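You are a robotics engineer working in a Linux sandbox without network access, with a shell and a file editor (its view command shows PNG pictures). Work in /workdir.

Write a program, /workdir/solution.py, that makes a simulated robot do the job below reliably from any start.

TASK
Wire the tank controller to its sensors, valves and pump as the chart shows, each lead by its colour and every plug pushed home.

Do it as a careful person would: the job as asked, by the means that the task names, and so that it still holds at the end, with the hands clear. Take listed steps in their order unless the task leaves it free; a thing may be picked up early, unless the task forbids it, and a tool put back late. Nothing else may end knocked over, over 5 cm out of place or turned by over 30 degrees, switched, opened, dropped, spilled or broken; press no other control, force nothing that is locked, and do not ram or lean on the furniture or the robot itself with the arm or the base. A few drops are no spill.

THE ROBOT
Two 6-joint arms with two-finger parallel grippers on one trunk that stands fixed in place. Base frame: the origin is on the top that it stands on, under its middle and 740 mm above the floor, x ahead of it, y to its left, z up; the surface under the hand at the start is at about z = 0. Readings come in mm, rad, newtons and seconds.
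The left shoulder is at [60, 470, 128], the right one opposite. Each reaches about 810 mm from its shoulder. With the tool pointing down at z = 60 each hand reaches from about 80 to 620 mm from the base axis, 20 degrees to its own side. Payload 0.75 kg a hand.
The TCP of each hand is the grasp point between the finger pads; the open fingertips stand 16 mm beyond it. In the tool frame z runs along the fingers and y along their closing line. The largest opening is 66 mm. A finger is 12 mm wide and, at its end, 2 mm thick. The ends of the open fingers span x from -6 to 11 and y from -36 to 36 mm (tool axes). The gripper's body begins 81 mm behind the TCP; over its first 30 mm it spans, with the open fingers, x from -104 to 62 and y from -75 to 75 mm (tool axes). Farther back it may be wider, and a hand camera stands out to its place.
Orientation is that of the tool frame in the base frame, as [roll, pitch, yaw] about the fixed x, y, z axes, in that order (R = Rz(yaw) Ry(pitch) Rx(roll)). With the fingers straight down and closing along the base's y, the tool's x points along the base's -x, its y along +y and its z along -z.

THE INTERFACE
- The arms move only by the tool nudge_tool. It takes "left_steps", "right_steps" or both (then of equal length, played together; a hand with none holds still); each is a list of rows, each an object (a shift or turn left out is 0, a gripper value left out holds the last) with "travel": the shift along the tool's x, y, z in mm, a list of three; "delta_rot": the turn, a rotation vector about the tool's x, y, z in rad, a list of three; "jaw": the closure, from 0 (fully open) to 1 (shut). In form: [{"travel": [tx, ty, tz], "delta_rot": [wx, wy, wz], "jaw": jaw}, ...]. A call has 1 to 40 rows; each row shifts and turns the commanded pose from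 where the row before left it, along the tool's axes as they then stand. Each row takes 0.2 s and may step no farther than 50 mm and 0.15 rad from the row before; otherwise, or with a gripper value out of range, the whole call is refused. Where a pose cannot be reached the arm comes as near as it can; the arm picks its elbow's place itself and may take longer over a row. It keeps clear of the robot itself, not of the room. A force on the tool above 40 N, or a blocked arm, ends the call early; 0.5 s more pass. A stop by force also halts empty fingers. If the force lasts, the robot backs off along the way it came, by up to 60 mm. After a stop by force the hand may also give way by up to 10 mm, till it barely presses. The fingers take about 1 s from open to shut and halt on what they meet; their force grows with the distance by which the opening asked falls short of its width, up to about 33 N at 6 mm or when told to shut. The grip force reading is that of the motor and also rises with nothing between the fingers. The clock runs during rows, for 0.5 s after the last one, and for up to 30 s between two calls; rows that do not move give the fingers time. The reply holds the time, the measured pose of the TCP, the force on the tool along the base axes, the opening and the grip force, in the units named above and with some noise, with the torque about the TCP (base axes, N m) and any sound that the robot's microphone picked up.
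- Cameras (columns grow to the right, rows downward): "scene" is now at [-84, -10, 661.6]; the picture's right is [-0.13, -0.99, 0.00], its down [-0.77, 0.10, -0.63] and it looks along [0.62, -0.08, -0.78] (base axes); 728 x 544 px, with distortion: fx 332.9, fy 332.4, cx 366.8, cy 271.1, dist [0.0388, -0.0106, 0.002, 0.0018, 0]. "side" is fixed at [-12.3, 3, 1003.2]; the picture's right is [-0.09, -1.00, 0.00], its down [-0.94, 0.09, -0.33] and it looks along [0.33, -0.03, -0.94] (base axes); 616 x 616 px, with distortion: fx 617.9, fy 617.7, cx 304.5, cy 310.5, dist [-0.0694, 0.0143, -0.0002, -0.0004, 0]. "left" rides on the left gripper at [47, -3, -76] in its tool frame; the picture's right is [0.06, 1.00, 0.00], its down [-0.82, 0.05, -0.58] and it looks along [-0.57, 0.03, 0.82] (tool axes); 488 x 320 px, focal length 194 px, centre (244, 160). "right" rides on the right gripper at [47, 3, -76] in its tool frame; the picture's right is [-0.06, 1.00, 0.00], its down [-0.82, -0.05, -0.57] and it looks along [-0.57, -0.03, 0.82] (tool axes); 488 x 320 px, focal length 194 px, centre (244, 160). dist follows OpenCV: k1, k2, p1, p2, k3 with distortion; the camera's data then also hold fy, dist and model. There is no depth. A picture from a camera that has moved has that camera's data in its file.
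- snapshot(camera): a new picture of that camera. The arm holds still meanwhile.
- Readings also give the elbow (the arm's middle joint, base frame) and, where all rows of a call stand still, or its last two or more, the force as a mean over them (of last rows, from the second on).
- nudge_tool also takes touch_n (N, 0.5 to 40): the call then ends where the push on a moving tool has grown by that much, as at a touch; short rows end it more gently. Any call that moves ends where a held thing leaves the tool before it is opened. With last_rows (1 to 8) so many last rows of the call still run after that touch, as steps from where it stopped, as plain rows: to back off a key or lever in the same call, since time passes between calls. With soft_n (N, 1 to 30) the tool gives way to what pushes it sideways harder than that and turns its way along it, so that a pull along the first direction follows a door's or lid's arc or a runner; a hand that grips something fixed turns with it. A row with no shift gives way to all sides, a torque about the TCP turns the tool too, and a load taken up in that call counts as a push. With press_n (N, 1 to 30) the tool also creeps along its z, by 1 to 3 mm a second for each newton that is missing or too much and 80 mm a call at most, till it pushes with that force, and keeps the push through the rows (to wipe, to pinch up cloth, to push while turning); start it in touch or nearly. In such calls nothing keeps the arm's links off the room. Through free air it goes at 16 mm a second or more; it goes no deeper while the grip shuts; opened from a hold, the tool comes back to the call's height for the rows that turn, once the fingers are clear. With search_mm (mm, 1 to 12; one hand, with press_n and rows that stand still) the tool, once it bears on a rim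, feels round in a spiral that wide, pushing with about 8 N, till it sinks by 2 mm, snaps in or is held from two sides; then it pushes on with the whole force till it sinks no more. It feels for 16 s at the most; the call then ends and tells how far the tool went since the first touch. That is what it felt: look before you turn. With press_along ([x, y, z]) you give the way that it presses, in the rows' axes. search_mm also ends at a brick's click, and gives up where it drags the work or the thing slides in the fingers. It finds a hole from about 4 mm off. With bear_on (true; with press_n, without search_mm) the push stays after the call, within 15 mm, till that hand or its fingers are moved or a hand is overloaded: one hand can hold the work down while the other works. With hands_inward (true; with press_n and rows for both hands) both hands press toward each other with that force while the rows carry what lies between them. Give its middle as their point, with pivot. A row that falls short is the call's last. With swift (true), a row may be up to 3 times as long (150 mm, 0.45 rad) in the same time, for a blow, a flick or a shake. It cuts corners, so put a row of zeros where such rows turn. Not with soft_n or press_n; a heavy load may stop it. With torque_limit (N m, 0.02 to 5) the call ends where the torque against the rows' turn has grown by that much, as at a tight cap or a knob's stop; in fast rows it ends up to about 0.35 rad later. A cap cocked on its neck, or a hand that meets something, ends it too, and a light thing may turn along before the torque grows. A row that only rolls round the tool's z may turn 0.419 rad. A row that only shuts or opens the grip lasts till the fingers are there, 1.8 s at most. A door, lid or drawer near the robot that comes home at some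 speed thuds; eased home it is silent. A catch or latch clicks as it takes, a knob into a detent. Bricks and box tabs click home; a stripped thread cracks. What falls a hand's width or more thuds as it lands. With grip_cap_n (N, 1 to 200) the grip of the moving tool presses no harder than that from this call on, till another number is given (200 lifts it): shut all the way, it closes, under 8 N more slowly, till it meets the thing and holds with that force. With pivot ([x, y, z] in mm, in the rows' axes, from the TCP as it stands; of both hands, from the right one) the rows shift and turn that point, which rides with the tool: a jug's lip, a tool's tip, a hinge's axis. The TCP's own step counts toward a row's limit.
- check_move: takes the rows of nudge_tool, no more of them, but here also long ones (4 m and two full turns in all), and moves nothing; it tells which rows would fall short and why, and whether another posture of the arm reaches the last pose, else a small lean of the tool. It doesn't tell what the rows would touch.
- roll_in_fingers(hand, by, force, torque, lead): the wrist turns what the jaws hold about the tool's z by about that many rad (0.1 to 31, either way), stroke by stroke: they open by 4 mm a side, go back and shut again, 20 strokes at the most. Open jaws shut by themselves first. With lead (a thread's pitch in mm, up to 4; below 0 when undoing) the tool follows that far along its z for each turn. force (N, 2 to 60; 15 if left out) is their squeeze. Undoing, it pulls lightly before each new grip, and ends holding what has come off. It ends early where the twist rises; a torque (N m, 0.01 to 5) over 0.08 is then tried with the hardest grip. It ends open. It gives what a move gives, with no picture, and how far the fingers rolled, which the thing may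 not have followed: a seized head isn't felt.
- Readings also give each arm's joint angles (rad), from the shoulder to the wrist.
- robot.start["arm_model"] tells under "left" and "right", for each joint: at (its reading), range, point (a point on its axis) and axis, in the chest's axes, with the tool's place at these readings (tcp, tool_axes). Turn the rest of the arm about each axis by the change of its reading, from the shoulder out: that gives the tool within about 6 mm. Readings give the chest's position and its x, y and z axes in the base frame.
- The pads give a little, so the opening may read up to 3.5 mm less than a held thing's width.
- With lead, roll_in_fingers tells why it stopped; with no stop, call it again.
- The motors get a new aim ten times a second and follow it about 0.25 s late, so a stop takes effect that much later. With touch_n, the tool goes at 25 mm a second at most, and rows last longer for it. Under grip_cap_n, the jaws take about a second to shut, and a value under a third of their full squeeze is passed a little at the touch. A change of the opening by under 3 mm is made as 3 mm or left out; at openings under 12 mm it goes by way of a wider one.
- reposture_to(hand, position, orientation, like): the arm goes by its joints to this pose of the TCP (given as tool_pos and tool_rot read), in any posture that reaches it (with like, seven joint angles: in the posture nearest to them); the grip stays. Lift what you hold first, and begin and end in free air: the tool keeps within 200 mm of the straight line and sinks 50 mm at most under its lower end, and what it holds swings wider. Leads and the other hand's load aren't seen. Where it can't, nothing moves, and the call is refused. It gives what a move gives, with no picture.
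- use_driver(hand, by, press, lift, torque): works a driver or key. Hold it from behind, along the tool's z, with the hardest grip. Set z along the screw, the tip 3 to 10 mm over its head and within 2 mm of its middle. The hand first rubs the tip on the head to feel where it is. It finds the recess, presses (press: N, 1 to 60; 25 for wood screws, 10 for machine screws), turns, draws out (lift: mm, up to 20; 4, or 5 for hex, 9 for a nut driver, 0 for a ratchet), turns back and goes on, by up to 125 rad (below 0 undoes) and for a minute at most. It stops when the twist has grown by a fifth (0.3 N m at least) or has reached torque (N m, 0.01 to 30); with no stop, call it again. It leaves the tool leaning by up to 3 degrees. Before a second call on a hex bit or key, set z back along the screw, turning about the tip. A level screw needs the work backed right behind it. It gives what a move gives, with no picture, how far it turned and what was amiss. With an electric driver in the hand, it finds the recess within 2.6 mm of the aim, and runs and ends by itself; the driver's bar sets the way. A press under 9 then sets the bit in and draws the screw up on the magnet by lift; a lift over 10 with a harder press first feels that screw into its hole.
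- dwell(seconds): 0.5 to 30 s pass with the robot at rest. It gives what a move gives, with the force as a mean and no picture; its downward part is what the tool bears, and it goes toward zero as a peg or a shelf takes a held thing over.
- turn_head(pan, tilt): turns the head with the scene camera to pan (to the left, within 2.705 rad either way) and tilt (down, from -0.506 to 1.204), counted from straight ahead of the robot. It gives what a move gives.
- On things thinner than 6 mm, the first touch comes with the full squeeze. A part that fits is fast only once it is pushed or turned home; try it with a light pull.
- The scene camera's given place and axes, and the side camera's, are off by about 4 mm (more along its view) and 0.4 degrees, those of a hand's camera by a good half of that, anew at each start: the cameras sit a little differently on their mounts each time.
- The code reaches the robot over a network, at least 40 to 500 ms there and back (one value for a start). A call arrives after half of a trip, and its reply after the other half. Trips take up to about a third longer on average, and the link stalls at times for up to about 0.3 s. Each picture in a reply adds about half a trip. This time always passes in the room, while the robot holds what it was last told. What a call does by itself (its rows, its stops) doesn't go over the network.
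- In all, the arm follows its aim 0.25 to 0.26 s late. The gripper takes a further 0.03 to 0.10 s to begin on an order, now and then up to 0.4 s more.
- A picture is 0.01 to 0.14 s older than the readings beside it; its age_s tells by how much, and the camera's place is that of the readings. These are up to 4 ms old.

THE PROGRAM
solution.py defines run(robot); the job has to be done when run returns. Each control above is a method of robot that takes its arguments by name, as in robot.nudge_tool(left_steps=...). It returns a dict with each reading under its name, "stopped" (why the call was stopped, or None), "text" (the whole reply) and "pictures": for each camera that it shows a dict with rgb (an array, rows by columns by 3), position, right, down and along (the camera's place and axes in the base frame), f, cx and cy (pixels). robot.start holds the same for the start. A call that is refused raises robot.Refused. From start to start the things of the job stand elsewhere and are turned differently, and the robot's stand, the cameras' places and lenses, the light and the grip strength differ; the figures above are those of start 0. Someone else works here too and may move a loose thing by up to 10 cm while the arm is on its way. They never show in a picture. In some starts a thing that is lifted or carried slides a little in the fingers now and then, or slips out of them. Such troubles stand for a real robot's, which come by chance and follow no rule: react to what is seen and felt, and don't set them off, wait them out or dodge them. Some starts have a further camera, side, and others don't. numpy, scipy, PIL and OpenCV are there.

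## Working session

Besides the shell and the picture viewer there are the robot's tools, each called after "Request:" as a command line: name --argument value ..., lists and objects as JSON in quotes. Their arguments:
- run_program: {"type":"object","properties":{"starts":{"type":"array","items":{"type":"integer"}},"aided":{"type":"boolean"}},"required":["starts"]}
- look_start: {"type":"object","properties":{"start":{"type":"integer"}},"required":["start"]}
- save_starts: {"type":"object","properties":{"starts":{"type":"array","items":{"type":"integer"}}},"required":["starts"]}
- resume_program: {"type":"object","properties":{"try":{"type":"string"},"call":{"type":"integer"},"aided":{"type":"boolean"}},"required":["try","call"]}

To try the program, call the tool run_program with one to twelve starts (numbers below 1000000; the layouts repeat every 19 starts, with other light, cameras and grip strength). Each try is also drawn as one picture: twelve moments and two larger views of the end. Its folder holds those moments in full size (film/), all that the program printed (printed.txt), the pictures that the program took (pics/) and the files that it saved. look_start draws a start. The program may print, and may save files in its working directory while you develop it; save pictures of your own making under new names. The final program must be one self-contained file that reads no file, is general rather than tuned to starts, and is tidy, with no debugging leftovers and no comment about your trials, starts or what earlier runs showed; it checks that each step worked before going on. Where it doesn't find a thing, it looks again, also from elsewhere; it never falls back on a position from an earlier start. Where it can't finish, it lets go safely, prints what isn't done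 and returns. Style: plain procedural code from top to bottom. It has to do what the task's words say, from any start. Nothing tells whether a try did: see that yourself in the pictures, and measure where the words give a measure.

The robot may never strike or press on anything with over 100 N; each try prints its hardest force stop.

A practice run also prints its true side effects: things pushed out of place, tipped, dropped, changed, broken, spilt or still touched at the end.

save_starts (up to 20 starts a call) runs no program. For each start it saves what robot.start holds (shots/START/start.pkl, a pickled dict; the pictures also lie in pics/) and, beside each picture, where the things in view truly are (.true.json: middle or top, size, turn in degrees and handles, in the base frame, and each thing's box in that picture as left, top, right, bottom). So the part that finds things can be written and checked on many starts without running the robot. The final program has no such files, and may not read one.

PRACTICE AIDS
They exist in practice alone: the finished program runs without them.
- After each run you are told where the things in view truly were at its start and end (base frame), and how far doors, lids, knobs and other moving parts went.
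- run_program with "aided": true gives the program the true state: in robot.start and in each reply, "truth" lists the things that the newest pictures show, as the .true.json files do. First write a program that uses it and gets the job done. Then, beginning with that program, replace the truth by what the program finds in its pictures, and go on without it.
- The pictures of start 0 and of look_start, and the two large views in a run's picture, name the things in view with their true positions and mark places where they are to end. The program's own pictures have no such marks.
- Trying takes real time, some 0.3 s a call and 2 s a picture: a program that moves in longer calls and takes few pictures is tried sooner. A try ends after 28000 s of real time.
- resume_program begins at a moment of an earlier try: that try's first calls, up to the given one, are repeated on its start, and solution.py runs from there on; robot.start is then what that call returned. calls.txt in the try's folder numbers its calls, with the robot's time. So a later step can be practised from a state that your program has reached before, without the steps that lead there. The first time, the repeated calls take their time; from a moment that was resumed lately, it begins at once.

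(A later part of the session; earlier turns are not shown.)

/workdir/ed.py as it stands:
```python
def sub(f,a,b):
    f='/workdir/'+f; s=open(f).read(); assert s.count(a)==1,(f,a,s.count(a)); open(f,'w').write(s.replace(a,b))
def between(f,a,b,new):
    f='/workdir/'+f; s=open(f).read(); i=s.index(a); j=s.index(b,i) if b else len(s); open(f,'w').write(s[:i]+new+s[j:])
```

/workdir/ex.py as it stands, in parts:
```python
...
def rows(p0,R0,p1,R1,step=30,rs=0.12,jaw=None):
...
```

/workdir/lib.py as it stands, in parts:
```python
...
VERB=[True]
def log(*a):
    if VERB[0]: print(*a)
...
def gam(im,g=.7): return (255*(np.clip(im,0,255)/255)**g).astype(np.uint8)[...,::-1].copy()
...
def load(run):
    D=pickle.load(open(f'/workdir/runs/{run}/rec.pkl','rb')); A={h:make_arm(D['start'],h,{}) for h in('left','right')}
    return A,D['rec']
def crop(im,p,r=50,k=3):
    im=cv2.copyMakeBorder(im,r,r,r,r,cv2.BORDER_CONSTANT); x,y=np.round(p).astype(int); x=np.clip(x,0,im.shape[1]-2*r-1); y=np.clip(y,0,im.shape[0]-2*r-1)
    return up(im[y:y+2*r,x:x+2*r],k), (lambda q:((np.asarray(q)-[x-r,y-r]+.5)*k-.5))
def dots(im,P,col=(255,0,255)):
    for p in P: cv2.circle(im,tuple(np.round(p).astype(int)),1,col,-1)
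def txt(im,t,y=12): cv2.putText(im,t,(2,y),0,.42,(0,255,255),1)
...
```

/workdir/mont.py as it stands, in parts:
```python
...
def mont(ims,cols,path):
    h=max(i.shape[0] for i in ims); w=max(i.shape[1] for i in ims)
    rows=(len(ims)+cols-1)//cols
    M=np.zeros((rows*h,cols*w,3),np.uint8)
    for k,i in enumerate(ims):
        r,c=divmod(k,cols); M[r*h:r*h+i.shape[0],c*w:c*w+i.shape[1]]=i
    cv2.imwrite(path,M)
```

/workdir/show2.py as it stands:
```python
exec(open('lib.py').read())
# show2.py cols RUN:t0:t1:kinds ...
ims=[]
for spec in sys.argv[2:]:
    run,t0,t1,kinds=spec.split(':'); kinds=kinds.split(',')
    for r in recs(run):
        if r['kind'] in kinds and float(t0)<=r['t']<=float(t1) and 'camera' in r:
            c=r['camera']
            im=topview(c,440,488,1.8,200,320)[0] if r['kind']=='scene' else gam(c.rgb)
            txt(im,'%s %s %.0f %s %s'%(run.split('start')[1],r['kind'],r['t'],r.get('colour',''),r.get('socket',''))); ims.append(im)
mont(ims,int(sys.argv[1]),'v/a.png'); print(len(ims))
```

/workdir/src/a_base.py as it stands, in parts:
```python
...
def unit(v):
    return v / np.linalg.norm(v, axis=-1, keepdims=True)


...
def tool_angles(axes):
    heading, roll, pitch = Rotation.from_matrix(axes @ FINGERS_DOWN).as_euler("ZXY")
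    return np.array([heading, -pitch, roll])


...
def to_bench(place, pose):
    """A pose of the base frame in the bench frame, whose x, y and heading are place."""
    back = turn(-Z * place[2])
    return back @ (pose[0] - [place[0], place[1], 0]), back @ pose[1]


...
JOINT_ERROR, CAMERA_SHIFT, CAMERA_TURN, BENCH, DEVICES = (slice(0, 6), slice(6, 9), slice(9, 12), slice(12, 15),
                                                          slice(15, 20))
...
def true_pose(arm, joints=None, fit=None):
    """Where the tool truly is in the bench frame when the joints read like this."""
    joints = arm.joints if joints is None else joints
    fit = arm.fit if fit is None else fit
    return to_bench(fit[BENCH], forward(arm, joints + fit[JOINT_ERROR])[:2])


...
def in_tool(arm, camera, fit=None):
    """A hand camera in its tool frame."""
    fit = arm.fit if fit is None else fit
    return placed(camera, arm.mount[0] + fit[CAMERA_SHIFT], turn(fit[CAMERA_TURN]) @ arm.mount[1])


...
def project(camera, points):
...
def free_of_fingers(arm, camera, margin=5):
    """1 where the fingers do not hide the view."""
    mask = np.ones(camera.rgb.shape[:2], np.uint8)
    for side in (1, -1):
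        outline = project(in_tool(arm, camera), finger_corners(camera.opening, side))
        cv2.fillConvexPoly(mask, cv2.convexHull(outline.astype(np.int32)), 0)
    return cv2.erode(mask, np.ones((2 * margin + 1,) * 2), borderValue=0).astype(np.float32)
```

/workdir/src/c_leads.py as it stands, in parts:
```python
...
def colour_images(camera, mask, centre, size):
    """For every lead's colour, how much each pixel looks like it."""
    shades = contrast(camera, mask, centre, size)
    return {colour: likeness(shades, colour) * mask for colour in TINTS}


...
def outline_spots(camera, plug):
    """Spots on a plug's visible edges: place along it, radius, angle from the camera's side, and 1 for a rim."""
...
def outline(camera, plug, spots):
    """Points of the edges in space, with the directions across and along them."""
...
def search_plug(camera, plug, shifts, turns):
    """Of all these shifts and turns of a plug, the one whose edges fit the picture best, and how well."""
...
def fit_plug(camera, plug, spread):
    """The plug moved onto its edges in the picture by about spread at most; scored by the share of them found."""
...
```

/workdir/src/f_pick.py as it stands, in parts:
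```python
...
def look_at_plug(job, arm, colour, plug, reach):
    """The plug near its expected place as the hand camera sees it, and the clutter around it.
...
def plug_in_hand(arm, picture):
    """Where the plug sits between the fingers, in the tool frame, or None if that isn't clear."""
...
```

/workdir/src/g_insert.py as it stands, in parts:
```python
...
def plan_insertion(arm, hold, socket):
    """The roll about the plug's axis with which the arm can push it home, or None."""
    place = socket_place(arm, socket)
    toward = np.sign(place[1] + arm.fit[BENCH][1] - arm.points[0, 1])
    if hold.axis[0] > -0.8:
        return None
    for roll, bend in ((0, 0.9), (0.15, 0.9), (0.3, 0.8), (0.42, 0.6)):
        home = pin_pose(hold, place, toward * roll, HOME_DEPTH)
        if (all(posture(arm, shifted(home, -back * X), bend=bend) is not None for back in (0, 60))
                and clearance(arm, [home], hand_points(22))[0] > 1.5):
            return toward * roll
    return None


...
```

```bash
cd /workdir; python3 - <<'EOF'
from ed import *
sub('src/g_insert.py','for back in (0, 60))','for back in (0, 42))')
EOF
awk '$1>66 && $1<325' runs/020_start26/log.txt | grep -v "settle\|TEXT\|socket \[\|entry\|down \[" | cut -c1-165 | head -75
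```

```text
  67.0 connect white 9 [(array([ -60., -148.,    7.]), -87, np.float64(0.85)), (array([-33., 339.,   7.]), 84, np.float64(0.81))]
  67.0   grasp {'lean': 0.26, 'roll': 0.15, 'along': 0.0, 'opening': 28.0, 'floor': 0.0, 'flip': 0.0, 'cost': 1.0} None
  72.8   seen white [ -62.6 -145.    10.7] -92.8 rough 0.86 fit 0.81 tilt 1.2 [-0.6  5.5  3.3]
  72.8   grasp {'lean': 0.26, 'roll': 0.15, 'along': 0.0, 'opening': 28.0, 'floor': 3.5, 'flip': 0.0, 'cost': 5.0} None
  74.6   seen white [ -62.4 -143.9   10.8] -93.2 rough 0.63 fit 0.78 tilt -0.3 [-0.8  5.   0. ]
  74.6   grasp {'lean': 0.26, 'roll': 0.15, 'along': 0.0, 'opening': 28.0, 'floor': 3.5, 'flip': 0.0, 'cost': 5.0} None
  80.0   holding 13.4 [ 2.6  0.  12.1] 15.2
  80.0   in hand [ 3.1  0.4 13.8] lean 15.4 yaw -0.3 score 0.39 0.68 tip [-23.2   0.2  21. ]
  80.0   in hand [ 2.9  0.2 14. ] lean 15.1 yaw -0.8 score 0.41 0.74 tip [-23.3  -0.2  21.1]
  81.7   beside [False False]
  88.3   in hand [ 3.6  0.5 13.6] lean 5.8 yaw -1.9 score 0.39 0.54 tip [-23.4  -0.4  16.4]
  88.3   in hand [ 3.1  0.4 14.4] lean -11.0 yaw -2.1 score 0.46 0.64 tip [-23.6  -0.5   9.3]
  89.9   in hand [ 3.7  0.6 13.2] lean 7.3 yaw -1.7 score 0.42 0.51 tip [-23.2  -0.2  16.7]
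  89.9   in hand [ 4.1  0.5 13. ] lean -8.5 yaw -2.0 score 0.49 0.62 tip [-22.8  -0.5   9. ]
  96.0     10N [ 2.1  0.5 -3. ] F [-15.4   0.   -2.6] w 13.2 
  98.0     push 18 [10.3  0.6  2. ] F [-1.8  0.1 -1.8] w 13.2 
  99.0   MISS
 100.6   in hand [ 1.1  0.7 18.9] lean 13.9 yaw -0.4 score 0.34 0.47 tip [-25.3   0.5  25.5]
 100.6   in hand [ 5.1  0.3 22.2] lean 38.9 yaw -1.1 score 0.43 0.56 tip [-16.1  -0.2  39.2]
 114.6     10N [10.8 -2.4  4.7] F [-8.6 -0.7  1.2] w 13.4 
 115.4   MISS
 117.2   in hand [ 1.6  0.2 17.8] lean 11.0 yaw -0.9 score 0.36 0.41 tip [-25.1  -0.3  22.9]
 117.2   in hand [ 5.   0.4 22.9] lean 35.5 yaw 0.2 score 0.46 0.56 tip [-17.2   0.5  38.6]
 129.8     10N [ 9.6 -1.4  3.5] F [-10.   -0.8   0.8] w 13.4 
 132.0     push 18 [11.  -1.6  2. ] F [-0.7  0.7 -1.1] w 13.4 
 133.0   MISS
 134.6   in hand [ 0.9  0.1 18.1] lean 15.0 yaw -1.0 score 0.33 0.47 tip [-25.4  -0.4  25.2]
 134.6   in hand [ 3.8  0.3 22.9] lean 34.0 yaw 0.2 score 0.43 0.51 tip [-18.8   0.4  38.1]
 146.8     10N [12.1 -0.5  3.9] F [-8.3 -1.2  1.8] w 13.4 
 147.6   MISS
 149.4 TROUBLE the white plug does not go into its socket
 165.0 connect white 9 [(array([-34.,  93.,   7.]), 54, np.float64(0.82)), (array([ -76., -120.,    7.]), -57, np.float64(0.78))]
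 165.0   grasp {'lean': 0.26, 'roll': 0.0, 'along': 0.0, 'opening': 28.0, 'floor': 0.0, 'flip': 0.0, 'cost': 0.0} None
 169.3   seen white [ -80.9 -116.6   12.9] -64.9 rough 0.90 fit 0.75 tilt -1.3 [-1.4  4.9  5.4]
 169.3   grasp {'lean': 0.26, 'roll': 0.0, 'along': 0.0, 'opening': 28.0, 'floor': 0.0, 'flip': 0.0, 'cost': 2.4} None
 171.1   seen white [ -81.2 -114.4   13.8] -65.6 rough 0.46 fit 0.60 tilt -2.0 [-1.4 15.1  1. ]
 171.1   grasp {'lean': 0.26, 'roll': 0.0, 'along': 3.0, 'opening': 28.0, 'floor': 0.0, 'flip': 0.0, 'cost': 3.9} None
 177.2   holding 13.4 [5.5 0.  7.2] 17.0
 177.2   in hand [5.9 0.4 8.2] lean 3.9 yaw 0.3 score 0.29 0.56 tip [-21.3   0.5  10.1]
 177.2   in hand [5.4 0.4 9.6] lean -2.2 yaw 0.4 score 0.46 0.76 tip [-21.8   0.6   8.6]
 178.8   beside [False  True]
 180.2   beside [False  True]
 181.6   beside [False False]
 192.8 connect white 9 [(array([-36.,  88.,   7.]), 45, np.float64(0.83)), (array([-117., -116.,    7.]), -45, np.float64(0.8))]
 192.8   grasp {'lean': 0.26, 'roll': 0.0, 'along': 0.0, 'opening': 28.0, 'floor': 0.0, 'flip': 0.0, 'cost': 0.0} None
 197.0   seen white [-121.5 -112.6   12.7] -48.6 rough 0.96 fit 0.71 tilt -0.0 [-1.5  3.9  5.2]
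 197.0   grasp {'lean': 0.26, 'roll': 0.0, 'along': 0.0, 'opening': 28.0, 'floor': 0.0, 'flip': 0.0, 'cost': 0.0} None
 198.9   seen white [-122.4 -110.9   13.7] -48.7 rough 0.58 fit 0.62 tilt -0.7 [ 1.1 -0.4  1. ]
 198.9   grasp {'lean': 0.26, 'roll': 0.0, 'along': 0.0, 'opening': 28.0, 'floor': 0.0, 'flip': 0.0, 'cost': 0.0} None
 204.1   holding 13.4 [1.7 0.  8.3] 15.6
 204.1   in hand [ 0.9  0.4 12.4] lean 1.9 yaw 0.0 score 0.34 0.66 tip [-26.3   0.4  13.3]
 204.1   in hand [1.6 0.3 9.1] lean -2.0 yaw -0.3 score 0.51 0.82 tip [-25.5   0.2   8.1]
 215.3 connect white 9 [(array([-36.,  89.,   7.]), 45, np.float64(0.85)), (array([-124.,  -98.,    7.]), -39, np.float64(0.77))]
 215.3   grasp {'lean': 0.26, 'roll': 0.0, 'along': -4.0, 'opening': 28.0, 'floor': 0.0, 'flip': 0.0, 'cost': 0.7} None
 219.4   seen white [-126.   -97.3   13. ] -40.1 rough 0.95 fit 0.71 tilt 0.2 [-3.5  4.7  5.5]
 219.4   grasp {'lean': 0.26, 'roll': 0.0, 'along': -4.0, 'opening': 28.0, 'floor': 0.0, 'flip': 0.0, 'cost': 0.7} None
 221.2   seen white [-127.4  -95.7   14. ] -40.7 rough 0.00 fit 0.65 tilt -0.5 [-1.4  1.6  1.1]
 221.2   grasp {'lean': 0.26, 'roll': 0.0, 'along': -4.0, 'opening': 28.0, 'floor': 0.0, 'flip': 0.0, 'cost': 0.7} None
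 226.4   holding 13.4 [-0.4 -0.   9.9] 15.3
 226.4   in hand [-0.6  0.4 18. ] lean 19.8 yaw -0.1 score 0.30 0.54 tip [-26.2   0.3  27.3]
 226.4   in hand [-1.4  0.3 12.4] lean -3.7 yaw -0.4 score 0.39 0.72 tip [-28.5   0.1  10.6]
 237.8 connect white 9 [(array([-37.,  88.,   7.]), 42, np.float64(0.84)), (array([-125., -104.,    7.]), -39, np.float64(0.8))]
 237.8   grasp {'lean': 0.26, 'roll': 0.0, 'along': 0.0, 'opening': 21.0, 'floor': 0.0, 'flip': 0.0, 'cost': 0.8} None
 242.0   seen white [-131.7 -101.7   12.8] -43.8 rough 0.98 fit 0.65 tilt 0.9 [-2.7  3.8  5.4]
 242.0   grasp {'lean': 0.26, 'roll': 0.0, 'along': 0.0, 'opening': 21.0, 'floor': 0.0, 'flip': 0.0, 'cost': 0.8} None
 243.8   seen white [-132.9 -100.1   14.2] -45.0 rough 0.50 fit 0.63 tilt 1.4 [-0.2  1.5  1.4]
 243.8   grasp {'lean': 0.26, 'roll': 0.0, 'along': 0.0, 'opening': 21.0, 'floor': 0.0, 'flip': 0.0, 'cost': 0.8} None
 250.9   holding 13.4 [3.3 0.  7.2] 13.2
 250.9   in hand [3.2 0.4 9.3] lean -1.5 yaw -0.4 score 0.39 0.76 tip [-24.    0.2   8.6]
 262.5 connect white 9 [(array([-38.,  88.,   7.]), 42, np.float64(0.85)), (array([-126., -105.,    7.]), -42, np.float64(0.79))]
 262.5   grasp {'lean': 0.26, 'roll': 0.0, 'along': -4.0, 'opening': 21.0, 'floor': 0.0, 'flip': 0.0, 'cost': 1.5} None
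 266.6   seen white [-131.1 -102.6   12.3] -45.8 rough 0.95 fit 0.71 tilt 0.4 [-2.6  3.4  4.8]
 266.6   grasp {'lean': 0.26, 'roll': 0.0, 'along': -4.0, 'opening': 21.0, 'floor': 0.0, 'flip': 0.0, 'cost': 1.5} None
 268.4   seen white [-132.1 -101.3   13.3] -46.5 rough 0.00 fit 0.63 tilt 0.3 [-1.   1.4  1. ]
 268.4   grasp {'lean': 0.26, 'roll': 0.0, 'along': -4.0, 'opening': 21.0, 'floor': 0.0, 'flip': 0.0, 'cost': 1.5} None
```

```bash
cd /workdir; cat > t29.py <<'EOF'
exec(open('lib.py').read())
ims=[]
for d in sorted(glob.glob('runs/%s_start*'%sys.argv[1])):
    run=d[5:]; A,R=load(run)
    T=[float(l.split()[0]) for l in open(d+'/log.txt') if 'TROUBLE a cable came' in l]
    for t in T:
        Q=[r for r in R if r['kind'] in('lifted','beside') and t-9<r['t']<=t+.1]
        row=[]
        for r in (Q+[None]*4)[:4]:
            if r is None: row.append(np.zeros((120,96,3),np.uint8)); continue
            c=r['camera']; a=A[r['arm']]; x,y=project(in_tool(a,c),np.array([2.5,0,12.])).round().astype(int)
            row.append(gam(c.rgb)[y-75:y+45,x-48:x+48].copy())
        im=np.hstack(row); txt(im,'%s %d %s'%(run[9:],t,Q[0]['colour'])); ims.append(im)
mont(ims,4,'v/a.png'); print(len(ims))
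EOF
python3 t29.py 020
```

```text
16
```

View /workdir/v/a.png

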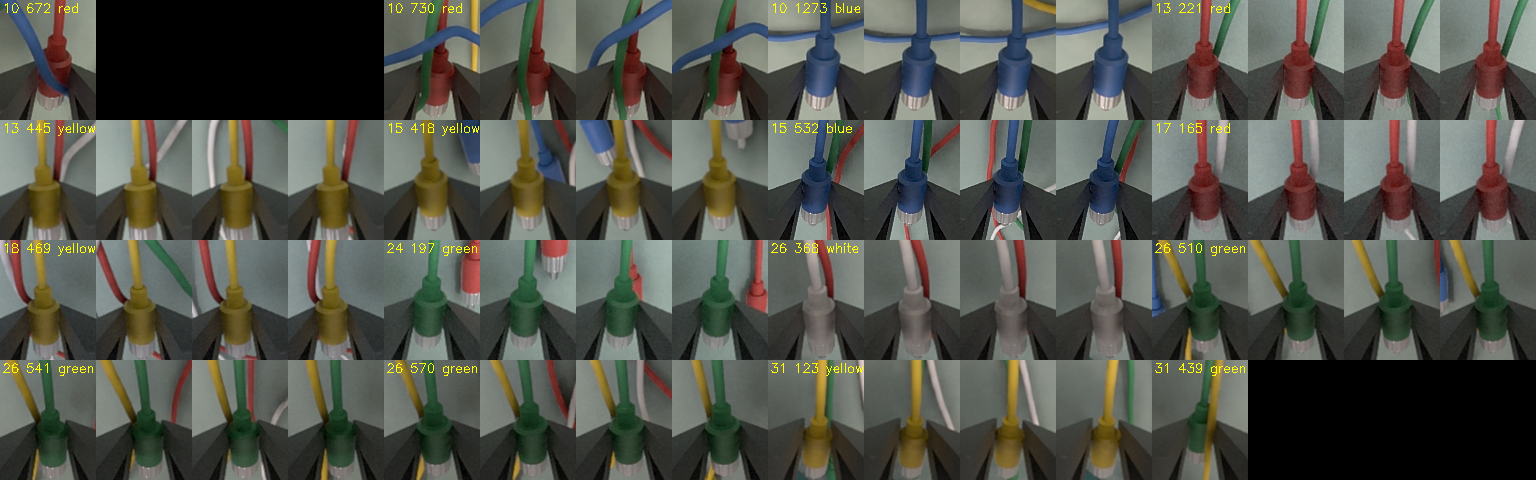

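```bash
cd /workdir; cat > t30.py <<'EOF'
exec(open('lib.py').read())
VERB[0]=False
A,R=load(sys.argv[1]); ims=[]
for r in R:
    if float(sys.argv[2])<r['t']<float(sys.argv[3]) and r['kind'] in('plug','lifted','hold','miss'):
        c=r['camera']; a=A[r['arm']]; a.fit=r['fit']
        if r['kind']=='plug':
            def look_down(job,arm,centre): return c,colour_images(c,free_of_fingers(arm,c,1),centre,70)
            h=look_at_plug(None,a,r['colour'],r['expected'],25 if c.opening<50 else 110)[0]; tc=c
            tr=[t for t in r['truth'] or [] if t['name']==r['colour']+' plug']
            T=[to_bench(a.fit[BENCH],(np.array(t['centre']),np.eye(3)))[0] for t in tr]; T=min(T,key=lambda p:np.linalg.norm(p-h.centre)) if T else h.centre*0
            note='z%.1f tz%.0f'%(h.centre[2],T[2])
        else:
            tc=in_tool(a,c); a.holding=r['holding']; h=plug_in_hand(a,c) or r['holding']; note='l%.0f'%np.degrees(h.axis[2])
        k=3 if r['kind']=='plug' and c.opening>50 else 2
        im,f=crop(gam(c.rgb),project(tc,h.centre),90//k,k); im2=im.copy()
        dots(im2,f(project(tc,outline(tc,h,outline_spots(tc,h))[0])))
        txt(im,'%s %.0f %s'%(r['kind'],r['t'],note)); ims.append(np.hstack([im,im2]))
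mont(ims[:16],4,'v/a.png')
EOF
python3 t30.py 020_start26 66 206
```

```text
(no output)
```

View /workdir/v/a.png

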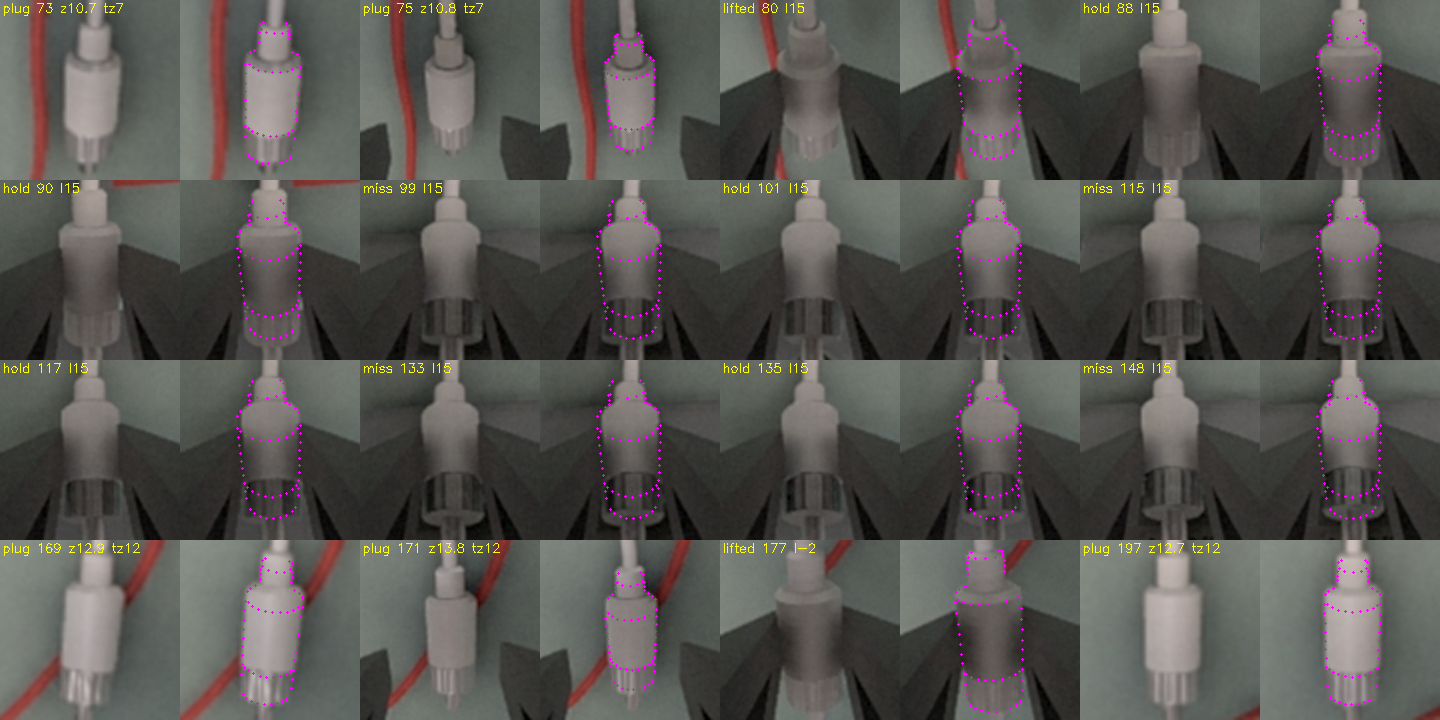

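```bash
cd /workdir; cat > t31.py <<'EOF'
import glob,re,numpy as np,collections
Z=collections.defaultdict(list); rows=[]
for d in sorted(glob.glob('runs/0[12][08]_start*')):
    if not d.startswith(('runs/018','runs/020')): continue
    L=open(d+'/log.txt').read().splitlines(); col=None; hold=None; sock=None;ns=0
    for i,l in enumerate(L):
        w=l.split()
        if len(w)<3: continue
        v=re.search(r'\[(.*?)\]',l); v=[float(x) for x in v[1].split()] if v and w[1] in('seen','in','entry','10N','socket') else None
        if w[1]=='connect': col=w[2]; sk=w[3]; first=True
        if w[1]=='seen': Z[col].append(v[2])
        if w[1]=='in': hold=(v,l[l.index('lean'):l.index('tip')])
        if w[1]=='socket': sock=v
        if w[1]=='entry': ent=v
        if w[1]=='10N' and col!='check':
            rows.append((v[0],d[5:].replace('_start','/'),w[0],col,sk,hold,sock,ent,v,first)); first=False
for c,z in Z.items(): print(c,len(z),np.percentile(z,[10,50,75,90,97]).round(1))
print(len(rows),np.percentile([r[5][0][2] for r in rows],[0,3,10,50,90,97,100]))
for r in sorted(rows,key=lambda r:r[0])[:16]: print(*r[1:])
EOF
python3 t31.py
```

```text
green 118 [7.5 7.5 7.7 8.4 9.4]
white 126 [ 7.9  9.4 10.3 12.4 13.7]
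blue 184 [7.5 7.5 7.5 7.6 8. ]
red 106 [7.5 7.5 7.5 7.6 7.8]
yellow 115 [7.5 7.5 8.1 8.8 9.5]
247 [ 2.6    6.138  9.    11.1   14.6   16.462 22.9  ]
020/17 123.6 white 4 ([4.7, 1.0, 8.8], 'lean 15.1 yaw 0.0 score 0.81 0.94 ') [0.1, 0.2, -0.5] [-2.2, 3.1, 0.2] [-2.2, 5.1, -0.2] True
020/23 172.2 white 9 ([0.3, 1.3, 9.8], 'lean 15.5 yaw 0.4 score 0.76 0.84 ') [-0.1, 0.2, -0.0] [-2.2, 0.0, -1.7] [-1.8, 0.2, -3.3] True
020/13 264.2 red 2 ([-2.7, -0.2, 15.3], 'lean 14.3 yaw 0.8 score 0.70 0.79 ') [0.5, -0.1, 0.1] [-1.5, -1.2, -1.0] [-1.5, -1.1, -1.1] True
020/20 192.8 white 9 ([3.4, 0.3, 9.0], 'lean 16.0 yaw -0.2 score 0.75 0.87 ') [0.5, 0.1, -0.9] [-1.7, 0.2, -2.5] [-1.4, 0.6, -5.0] True
020/24 315.9 red 2 ([2.0, -0.7, 11.5], 'lean 13.6 yaw 0.1 score 0.75 0.97 ') [0.1, -0.2, -0.0] [-0.9, 1.0, -3.5] [-0.9, 0.8, -3.6] True
018/12 285.8 white 4 ([-0.7, -0.3, 5.8], 'lean 21.9 yaw 1.2 score 0.68 0.85 ') [0.4, -0.1, -0.1] [-2.2, 0.9, 0.2] [0.1, 0.4, 0.4] False
018/6 503.9 yellow 6 ([-0.1, -0.3, 12.2], 'lean 14.2 yaw 0.4 score 0.77 0.93 ') [-0.3, -0.2, 0.4] [0.4, -1.6, -1.0] [0.3, -1.7, -1.3] True
018/12 262.4 white 4 ([-0.6, -0.3, 5.9], 'lean 25.6 yaw -1.2 score 0.64 0.84 ') [0.5, 0.2, -0.1] [-2.6, 0.5, -0.6] [0.5, 0.4, -0.4] True
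018/12 329.6 white 4 ([6.5, -0.2, 2.6], 'lean 33.9 yaw -0.2 score 0.65 0.88 ') [0.6, 0.2, -0.1] [-2.1, 0.6, -1.1] [0.5, 0.5, -0.9] True
018/12 277.4 white 4 ([-1.0, -0.3, 6.1], 'lean 23.3 yaw 0.9 score 0.67 0.87 ') [0.4, -0.1, -0.0] [-1.5, 0.7, -0.8] [0.7, 0.4, -0.5] False
018/12 292.9 white 4 ([-0.8, -0.2, 5.7], 'lean 20.6 yaw 0.8 score 0.72 0.84 ') [0.2, 0.2, -0.2] [-1.8, 0.9, -0.4] [0.7, 0.8, -0.5] False
018/12 270.2 white 4 ([-0.8, -0.2, 6.2], 'lean 24.7 yaw 0.5 score 0.50 0.85 ') [0.3, -0.1, 0.2] [-1.8, 0.7, -0.3] [0.8, 0.6, -0.2] False
020/17 395.4 yellow 3 ([4.0, 0.3, 10.3], 'lean 15.5 yaw -0.1 score 0.80 0.97 ') [0.1, -0.0, 0.1] [-1.1, -0.0, 0.8] [1.1, -0.4, 0.8] True
018/3 361.6 yellow 3 ([3.3, -0.2, 10.8], 'lean 17.3 yaw -0.5 score 0.81 0.91 ') [0.4, -0.0, -0.1] [-0.8, -0.2, -1.1] [1.2, -0.1, -1.0] True
018/3 371.5 yellow 3 ([3.2, -0.2, 10.8], 'lean 14.2 yaw 0.3 score 0.77 0.93 ') [0.7, 0.0, -0.4] [-1.4, 0.3, -0.3] [1.2, 0.5, -0.2] False
018/12 342.4 white 4 ([6.5, -0.2, 2.9], 'lean 31.1 yaw 0.0 score 0.62 0.84 ') [0.5, 0.0, 0.1] [-1.4, 0.9, 0.9] [1.3, 0.9, 1.0] False
```

```bash
cd /workdir; cat > t32.py <<'EOF'
exec(open('lib.py').read())
VERB[0]=False
out=[]
for d in (sorted(glob.glob('runs/020_start*'))+['runs/018_start12'])[int(sys.argv[1])::2]:
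    run=d[5:]; A,R=load(run); R=[r for r in R if r['kind'] in('plug','lifted')]
    for r,n in zip(R,R[1:]):
        if r['kind']=='plug' and n['kind']=='lifted':
            c=r['camera']; a=A[r['arm']]; a.fit=r['fit']
            def look_down(job,arm,centre): return c,colour_images(c,free_of_fingers(arm,c,1),centre,70)
            p=look_at_plug(None,a,r['colour'],r['expected'],25)[0]
            a.holding=n['holding']; h=plug_in_hand(a,n['camera'])
            if h is None: continue
            ax=true_pose(a,n['camera'].joints)[1]@h.axis
            side=unit(np.cross(p.axis,Z)); lev=Record(centre=p.centre,axis=np.cross(Z,side))
            sight=unit(c.position-p.centre)
            shifts=np.array([u*lev.axis+v*side+w*sight for u in np.arange(-3,3.1,.5) for v in(-.5,0,.5) for w in(-4,-2,0,2,4)])
            sc=[search_plug(c,lev,shifts,[np.radians(t)*side]) for t in range(-24,25,4)]
            b=max(sc,key=lambda s:s.score); f=fit_plug(c,b,np.array([3,3,2,.1,.1,.1]))
            out.append((run[9:],r['t'],r['colour'],np.degrees(ax[2]),np.degrees(b.axis[2]),np.degrees(f.axis[2]),b.score-sc[6].score,f.score,p.centre[2],f.centre[2]))
pickle.dump(out,open('o%s.pkl'%sys.argv[1],'wb'))
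EOF
export OMP_NUM_THREADS=1; python3 t32.py 0 & python3 t32.py 1; wait; python3 - <<'EOF'
import pickle,numpy as np
O=pickle.load(open('/workdir/o0.pkl','rb'))+pickle.load(open('/workdir/o1.pkl','rb'))
for o in O:
    if abs(o[3])>5 or abs(o[5])>6: print('%s %.0f %s hand %.0f search %.0f fit %.0f gain %.2f score %.2f z %.1f %.1f'%o)
for c in('white','red','green','blue','yellow'): print(c,np.percentile([o[5]-o[3] for o in O if o[2]==c],[0,10,50,90,100]).round(1),np.percentile([o[9] for o in O if o[2]==c],[0,10,50,90,100]).round(1))
print(len(O))
EOF
```

```text
10 126 green hand 0 search 8 fit 13 gain 0.08 score 0.68 z 7.5 2.8
10 172 white hand -0 search -8 fit -10 gain 0.03 score 0.69 z 9.4 11.8
10 257 blue hand 0 search 8 fit 11 gain 0.06 score 0.75 z 7.6 5.3
10 285 blue hand 0 search 8 fit 12 gain 0.01 score 0.71 z 7.5 4.6
10 313 blue hand 0 search 8 fit 11 gain 0.01 score 0.69 z 7.5 3.5
10 362 blue hand 1 search 8 fit 11 gain 0.03 score 0.66 z 7.5 5.5
10 417 blue hand -0 search 12 fit 10 gain 0.03 score 0.66 z 7.5 5.0
10 444 blue hand 1 search 8 fit 11 gain 0.02 score 0.71 z 7.5 4.5
10 626 red hand 1 search 8 fit 12 gain 0.07 score 0.69 z 7.5 4.7
10 718 red hand 1 search 8 fit 11 gain 0.02 score 0.69 z 7.5 4.8
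10 825 yellow hand 1 search 8 fit 9 gain 0.02 score 0.69 z 7.5 6.2
10 1046 blue hand 0 search 8 fit 11 gain 0.03 score 0.72 z 7.5 1.9
10 1124 blue hand 1 search 8 fit 13 gain 0.01 score 0.68 z 7.5 2.6
10 1173 blue hand 0 search 8 fit 11 gain 0.02 score 0.71 z 7.5 4.3
15 196 green hand 0 search 8 fit 14 gain 0.01 score 0.63 z 7.5 3.6
15 261 red hand 1 search 8 fit 10 gain 0.04 score 0.74 z 7.5 4.1
15 301 red hand 1 search 8 fit 12 gain 0.05 score 0.71 z 7.5 3.6
15 347 yellow hand 0 search 8 fit 10 gain 0.06 score 0.75 z 7.5 6.1
18 182 red hand 1 search 8 fit 10 gain 0.04 score 0.74 z 7.7 5.2
18 225 red hand 0 search 8 fit 13 gain 0.03 score 0.71 z 7.5 4.1
18 310 green hand 1 search 8 fit 11 gain 0.02 score 0.66 z 7.6 7.6
18 364 green hand 0 search 8 fit 13 gain 0.09 score 0.68 z 7.5 3.7
18 456 yellow hand 8 search 0 fit -0 gain 0.00 score 0.82 z 9.8 10.0
18 493 yellow hand 5 search 4 fit 2 gain 0.00 score 0.78 z 8.1 6.6
18 544 blue hand 1 search 8 fit 10 gain 0.04 score 0.74 z 7.5 3.1
18 616 blue hand 4 search 12 fit 13 gain 0.01 score 0.74 z 14.9 13.0
20 106 green hand 1 search 12 fit 13 gain 0.03 score 0.72 z 7.5 3.1
20 259 red hand 0 search 8 fit 11 gain 0.02 score 0.69 z 7.6 6.1
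20 339 yellow hand 1 search 8 fit 10 gain 0.05 score 0.71 z 8.1 7.8
20 380 yellow hand 2 search 8 fit 9 gain 0.02 score 0.71 z 10.0 9.3
24 188 green hand 1 search 8 fit 13 gain 0.03 score 0.66 z 7.5 4.1
24 256 red hand 1 search 8 fit 10 gain 0.02 score 0.63 z 7.5 5.1
24 294 red hand 1 search 12 fit 14 gain 0.02 score 0.68 z 7.5 4.4
24 349 yellow hand 1 search 8 fit 10 gain 0.04 score 0.71 z 7.9 6.7
24 388 yellow hand 2 search 8 fit 9 gain 0.05 score 0.68 z 7.8 6.3
24 434 blue hand 1 search 8 fit 13 gain 0.03 score 0.75 z 7.5 3.4
27 144 yellow hand 2 search 8 fit 9 gain 0.05 score 0.78 z 8.1 9.4
27 183 yellow hand 1 search 8 fit 7 gain 0.03 score 0.68 z 8.5 7.4
27 224 red hand 1 search -23 fit -26 gain 0.10 score 0.54 z 7.5 5.9
27 260 red hand 1 search 8 fit 12 gain 0.05 score 0.72 z 7.5 1.4
27 297 green hand 1 search 8 fit 11 gain 0.02 score 0.63 z 7.6 4.4
27 334 green hand 1 search 8 fit 14 gain 0.05 score 0.60 z 7.5 4.9
27 371 blue hand 1 search 8 fit 14 gain 0.02 score 0.75 z 7.5 4.2
12 126 yellow hand 1 search 8 fit 9 gain 0.01 score 0.71 z 8.3 6.4
12 166 white hand -0 search -12 fit -8 gain 0.02 score 0.82 z 12.9 13.4
12 247 white hand -11 search -12 fit -11 gain 0.15 score 0.97 z 9.4 12.3
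12 312 white hand -19 search -23 fit -22 gain 0.41 score 0.87 z 11.5 15.4
12 490 green hand 1 search 8 fit 12 gain 0.04 score 0.60 z 7.7 3.9
12 560 red hand 2 search 8 fit 13 gain 0.02 score 0.65 z 7.5 4.4
12 602 blue hand 0 search 8 fit 14 gain 0.04 score 0.68 z 7.5 6.1
13 167 red hand 1 search 8 fit 10 gain 0.01 score 0.71 z 7.5 3.4
13 240 red hand 1 search 4 fit 6 gain 0.00 score 0.59 z 8.8 7.4
13 341 green hand 1 search 8 fit 13 gain 0.02 score 0.63 z 7.5 3.4
13 429 yellow hand 23 search 8 fit 8 gain 0.05 score 0.65 z 7.6 4.4
13 540 blue hand 1 search 8 fit 7 gain 0.01 score 0.74 z 7.7 5.3
17 155 red hand 1 search -23 fit -26 gain 0.03 score 0.68 z 7.5 5.6
17 301 green hand 0 search 8 fit 13 gain 0.02 score 0.68 z 7.5 4.4
17 340 yellow hand -0 search -23 fit -26 gain 0.02 score 0.50 z 8.1 9.9
17 417 blue hand 1 search 12 fit 12 gain 0.02 score 0.72 z 7.5 4.5
19 263 red hand 0 search 8 fit 12 gain 0.00 score 0.63 z 7.5 3.7
19 342 green hand 1 search 8 fit 12 gain 0.04 score 0.62 z 7.5 3.6
23 74 red hand 1 search 8 fit 10 gain 0.04 score 0.74 z 7.5 4.3
23 112 red hand 1 search 8 fit 11 gain 0.01 score 0.69 z 7.5 3.3
23 246 green hand -0 search 8 fit 13 gain 0.01 score 0.68 z 7.5 3.0
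23 328 yellow hand 0 search 8 fit 11 gain 0.01 score 0.69 z 7.5 4.1
23 417 blue hand 1 search 8 fit 10 gain 0.02 score 0.63 z 7.5 3.9
26 171 white hand 17 search 23 fit 26 gain 0.05 score 0.74 z 13.8 14.4
26 199 white hand 17 search 8 fit 15 gain 0.01 score 0.81 z 13.7 13.5
26 221 white hand 18 search 8 fit 11 gain 0.03 score 0.81 z 14.0 14.4
26 244 white hand 16 search 20 fit 17 gain 0.03 score 0.90 z 14.2 14.4
26 299 white hand 15 search 12 fit 14 gain 0.00 score 0.82 z 13.1 13.2
26 323 white hand 15 search 12 fit 14 gain 0.04 score 0.79 z 13.7 13.1
26 462 red hand 1 search 8 fit 14 gain 0.05 score 0.68 z 7.5 2.3
26 501 green hand 0 search 8 fit 11 gain 0.00 score 0.66 z 9.0 8.5
26 560 green hand 1 search 8 fit 11 gain 0.02 score 0.65 z 7.8 6.9
26 651 green hand 0 search 8 fit 12 gain 0.05 score 0.59 z 7.5 3.7
26 767 blue hand 1 search 8 fit 11 gain 0.06 score 0.68 z 7.5 3.0
31 324 green hand 0 search -23 fit -26 gain 0.00 score 0.60 z 7.9 11.8
31 620 blue hand 1 search 8 fit 13 gain 0.03 score 0.74 z 7.5 2.2
white [-9.7 -5.3 -1.2  0.3  8.6] [ 8.9  9.6 10.6 14.2 15.4]
red [-26.4  -1.5   9.3  12.3  13.6] [1.4 3.4 5.1 7.6 9.1]
green [-25.9  -0.8  10.9  12.9  13.5] [ 2.8  3.2  4.7  9.6 11.8]
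blue [-0.6  0.5  2.4 11.9 14. ] [ 1.9  3.1  5.7  8.1 13. ]
yellow [-26.1  -3.8  -0.5   9.   11. ] [ 4.1  6.2  8.1  9.6 10.3]
156
```

```bash
cd /workdir; awk '$1>355 && $1<402' runs/020_start31/log.txt | grep -v "settle" | cut -c1-200; echo; awk '$1>456 && $1<500' runs/020_start31/log.txt | grep -v "settle" | cut -c1-200; echo; awk '$1>577 && $1<612' runs/020_start18/log.txt | grep -v "settle" | cut -c1-200; python3 - <<'EOF'
import os; os.chdir('/workdir')
exec(open('lib.py').read())
for run,t0,t1 in(('020_start31',372,400),('020_start31',470,495),('020_start18',590,606)):
    A,R=load(run)
    for r in R:
        if r['kind']=='fit': A[r['arm']].fit=r['fit']
        if r['kind']=='move' and t0<r['t']<t1:
            a=A[r['arm']]; p=true_pose(a,r['joints']); g=true_pose(a,r['path'][-1]); print(run,'%.1f'%r['t'],r['arm'],p[0].round(),tool_angles(p[1]).round(2),'goal',g[0].round(),r['joints'].round(2))
EOF
python3 show2.py 3 020_start31:355:402:scene,cable 020_start31:456:500:scene,cable 020_start18:577:600:scene,plug,lifted
```

```text
 356.3 connect green 0 [(array([-18., 228.,   7.]), 48, np.float64(0.71))]
 356.3 TROUBLE neither hand can get at the plug
 356.3 connect green 0 [(array([-19., 227.,   7.]), 51, np.float64(0.73))]
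 356.3   FREE green left [-84.  -30.    2.5] [ -49.7 -120.1    0. ] 5.1
 368.5   down [ 0.8 -0.5  3.3]
 370.0   PULL [-90.  -30.    2.5] [ -49.7 -120.1    0. ] 1.4
 383.3 PARK TROUBLE
 386.4 STOPPED stopped in row 7 (left hand): the force on the tool passed its limit at 40 N (the readings are from after the stop); the commanded pose is now the measured one
 386.4 PARK TROUBLE
 389.2 PARK TROUBLE
 394.7 connect green 0 []
 396.6 connect green 0 []
 398.5 connect green 0 []
 400.5 connect green 0 []
 400.5   FREE green right [-128.  -122.     2.5] [ -0. -60.   0.] -1.9

 457.2 connect green 0 []
 457.2   FREE green right [-148.  -152.     2.5] [  68.9 -166.3    0. ] -5.0
 466.4   down [-0.3 -0.6  1.5]
 467.9   PULL [-160.  -180.     2.5] [  68.9 -166.3    0. ] 0.3
 477.7 STOPPED stopped in row 10 (right hand): the force on the tool passed its limit at 49 N (the readings are from after the stop); the commanded pose is now the measured one
 477.7 PARK TROUBLE
 486.4 connect green 0 [(array([-79., -11.,   7.]), 69, np.float64(0.71))]
 486.4   grasp {'lean': 0.26, 'roll': -0.15, 'along': 0.0, 'opening': 28.0, 'floor': 0.0, 'flip': 0.0, 'cost': 1.0} None
 491.7   seen green [-82.1  -8.    7.5] 63.9 rough 0.95 fit 0.81 tilt 2.9 [-1.1 -0.   0. ]
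 491.7   grasp {'lean': 0.26, 'roll': 0.0, 'along': -4.0, 'opening': 28.0, 'floor': 0.0, 'flip': 0.0, 'cost': 1.9} None
 493.8   seen green [-82.4  -7.9   7.5] 61.9 rough 0.99 fit 0.66 tilt 3.1 [-1.2 -1.8  0. ]
 493.8   grasp {'lean': 0.26, 'roll': 0.0, 'along': -4.0, 'opening': 28.0, 'floor': 0.0, 'flip': 0.0, 'cost': 0.7} None
 499.2   down [-0.2 -1.4  1.7]

 578.4 connect blue 1 [(array([-186.,  -83.,    7.]), -93, np.float64(0.8))]
 578.4   grasp {'lean': 0.26, 'roll': 0.0, 'along': 0.0, 'opening': 28.0, 'floor': 0.0, 'flip': 0.0, 'cost': 0.0} None
 584.5   seen blue [-190.7  -86.1    7.5] -92.0 rough 1.00 fit 0.84 tilt 1.5 [0.3 0.4 0. ]
 584.5   grasp {'lean': 0.26, 'roll': 0.0, 'along': 0.0, 'opening': 28.0, 'floor': 0.0, 'flip': 0.0, 'cost': 0.0} None
 587.0   seen blue [-190.9  -85.7    7.5] -93.1 rough 1.00 fit 0.81 tilt 1.3 [0.8 1.9 0. ]
 587.0   grasp {'lean': 0.26, 'roll': 0.0, 'along': 0.0, 'opening': 28.0, 'floor': 0.0, 'flip': 0.0, 'cost': 0.0} None
 591.1   down [ 1.1 -2.6  2.4]
 593.9   holding 13.5 [ 5.7 -0.  10.6] 14.1
 593.9   in hand [ 5.  -0.9 11. ] lean 14.6 yaw 0.0 score 0.60 0.82 tip [-21.3  -0.9  17.9]
 598.2 STOPPED stopped in row 11 (left hand): the held thing left the tool; the commanded pose is now the measured one
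 598.2 TROUBLE the left arm met something
 598.2   DROP 0.0
 607.8 connect blue 1 [(array([-138.,  -36.,    7.]), -57, np.float64(0.88))]
 607.8   grasp {'lean': 0.26, 'roll': 0.0, 'along': -4.0, 'opening': 28.0, 'floor': 0.0, 'flip': 0.0, 'cost': 0.7} None
020_start31 373.5 left [ -94. -123.   19.] [-1.51  0.21  0.02] goal [-140. -149.   21.] [ 1.12  0.98  0.69  0.09  1.23 -0.43]
020_start31 383.3 left [ -90. -115.   64.] [-1.51  0.21  0.02] goal [ -92. -115.   63.] [ 1.1   0.92  0.66  0.09  1.32 -0.43]
020_start31 386.4 left [-113.  -95.   67.] [-1.46  0.05 -0.03] goal [-152.  438.  265.] [ 1.13  0.97  0.55  0.07  1.55 -0.34]
020_start31 472.0 right [ -95. -322.   28.] [ 1.99  0.12 -0.04] goal [ -91. -345.   21.] [ 0.52  0.07  2.21  0.17  0.82 -1.6 ]
020_start31 475.1 right [ -94. -324.   73.] [ 2.01  0.13 -0.04] goal [ -93. -333.   73.] [ 0.5  -0.02  2.15  0.17  0.97 -1.61]
020_start31 477.7 right [-123. -310.  133.] [ 1.97  0.16 -0.01] goal [-159. -501.  265.] [ 0.57 -0.15  2.08  0.18  1.19 -1.48]
020_start31 484.1 right [-164. -508.  268.] [-0.06  0.   -0.01] goal [-159. -501.  265.] [-0.03 -0.53  1.93  0.    1.74  0.01]
020_start31 491.7 left [-104.  -30.  108.] [ 1.2   0.26 -0.16] goal [-101.  -28.  106.] [ 1.19  0.74  0.87 -0.26  1.58  2.39]
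020_start31 493.8 left [-88. -22.  53.] [ 1.12  0.26 -0.01] goal [-88. -20.  51.] [ 1.12  0.85  0.84 -0.19  1.57  2.24]
020_start18 591.1 left [-190.  -88.   19.] [-1.62  0.27  0.01] goal [-191.  -86.   17.] [ 1.25  0.65  1.33  0.1   0.86 -0.42]
020_start18 593.9 left [-190.  -75.   52.] [-1.63  0.25 -0.01] goal [-190.  -75.   56.] [ 1.24  0.58  1.34  0.1   0.94 -0.42]
020_start18 598.2 left [-123.  -14.   75.] [-0.84  0.25 -0.  ] goal [-51.  47.  80.] [ 1.14  0.44  1.49 -0.1   0.91  0.37]
020_start18 601.5 left [-130.   -6.  115.] [-0.83  0.25 -0.01] goal [-130.   -7.  119.] [ 1.15  0.37  1.47 -0.1   1.01  0.37]
14
```

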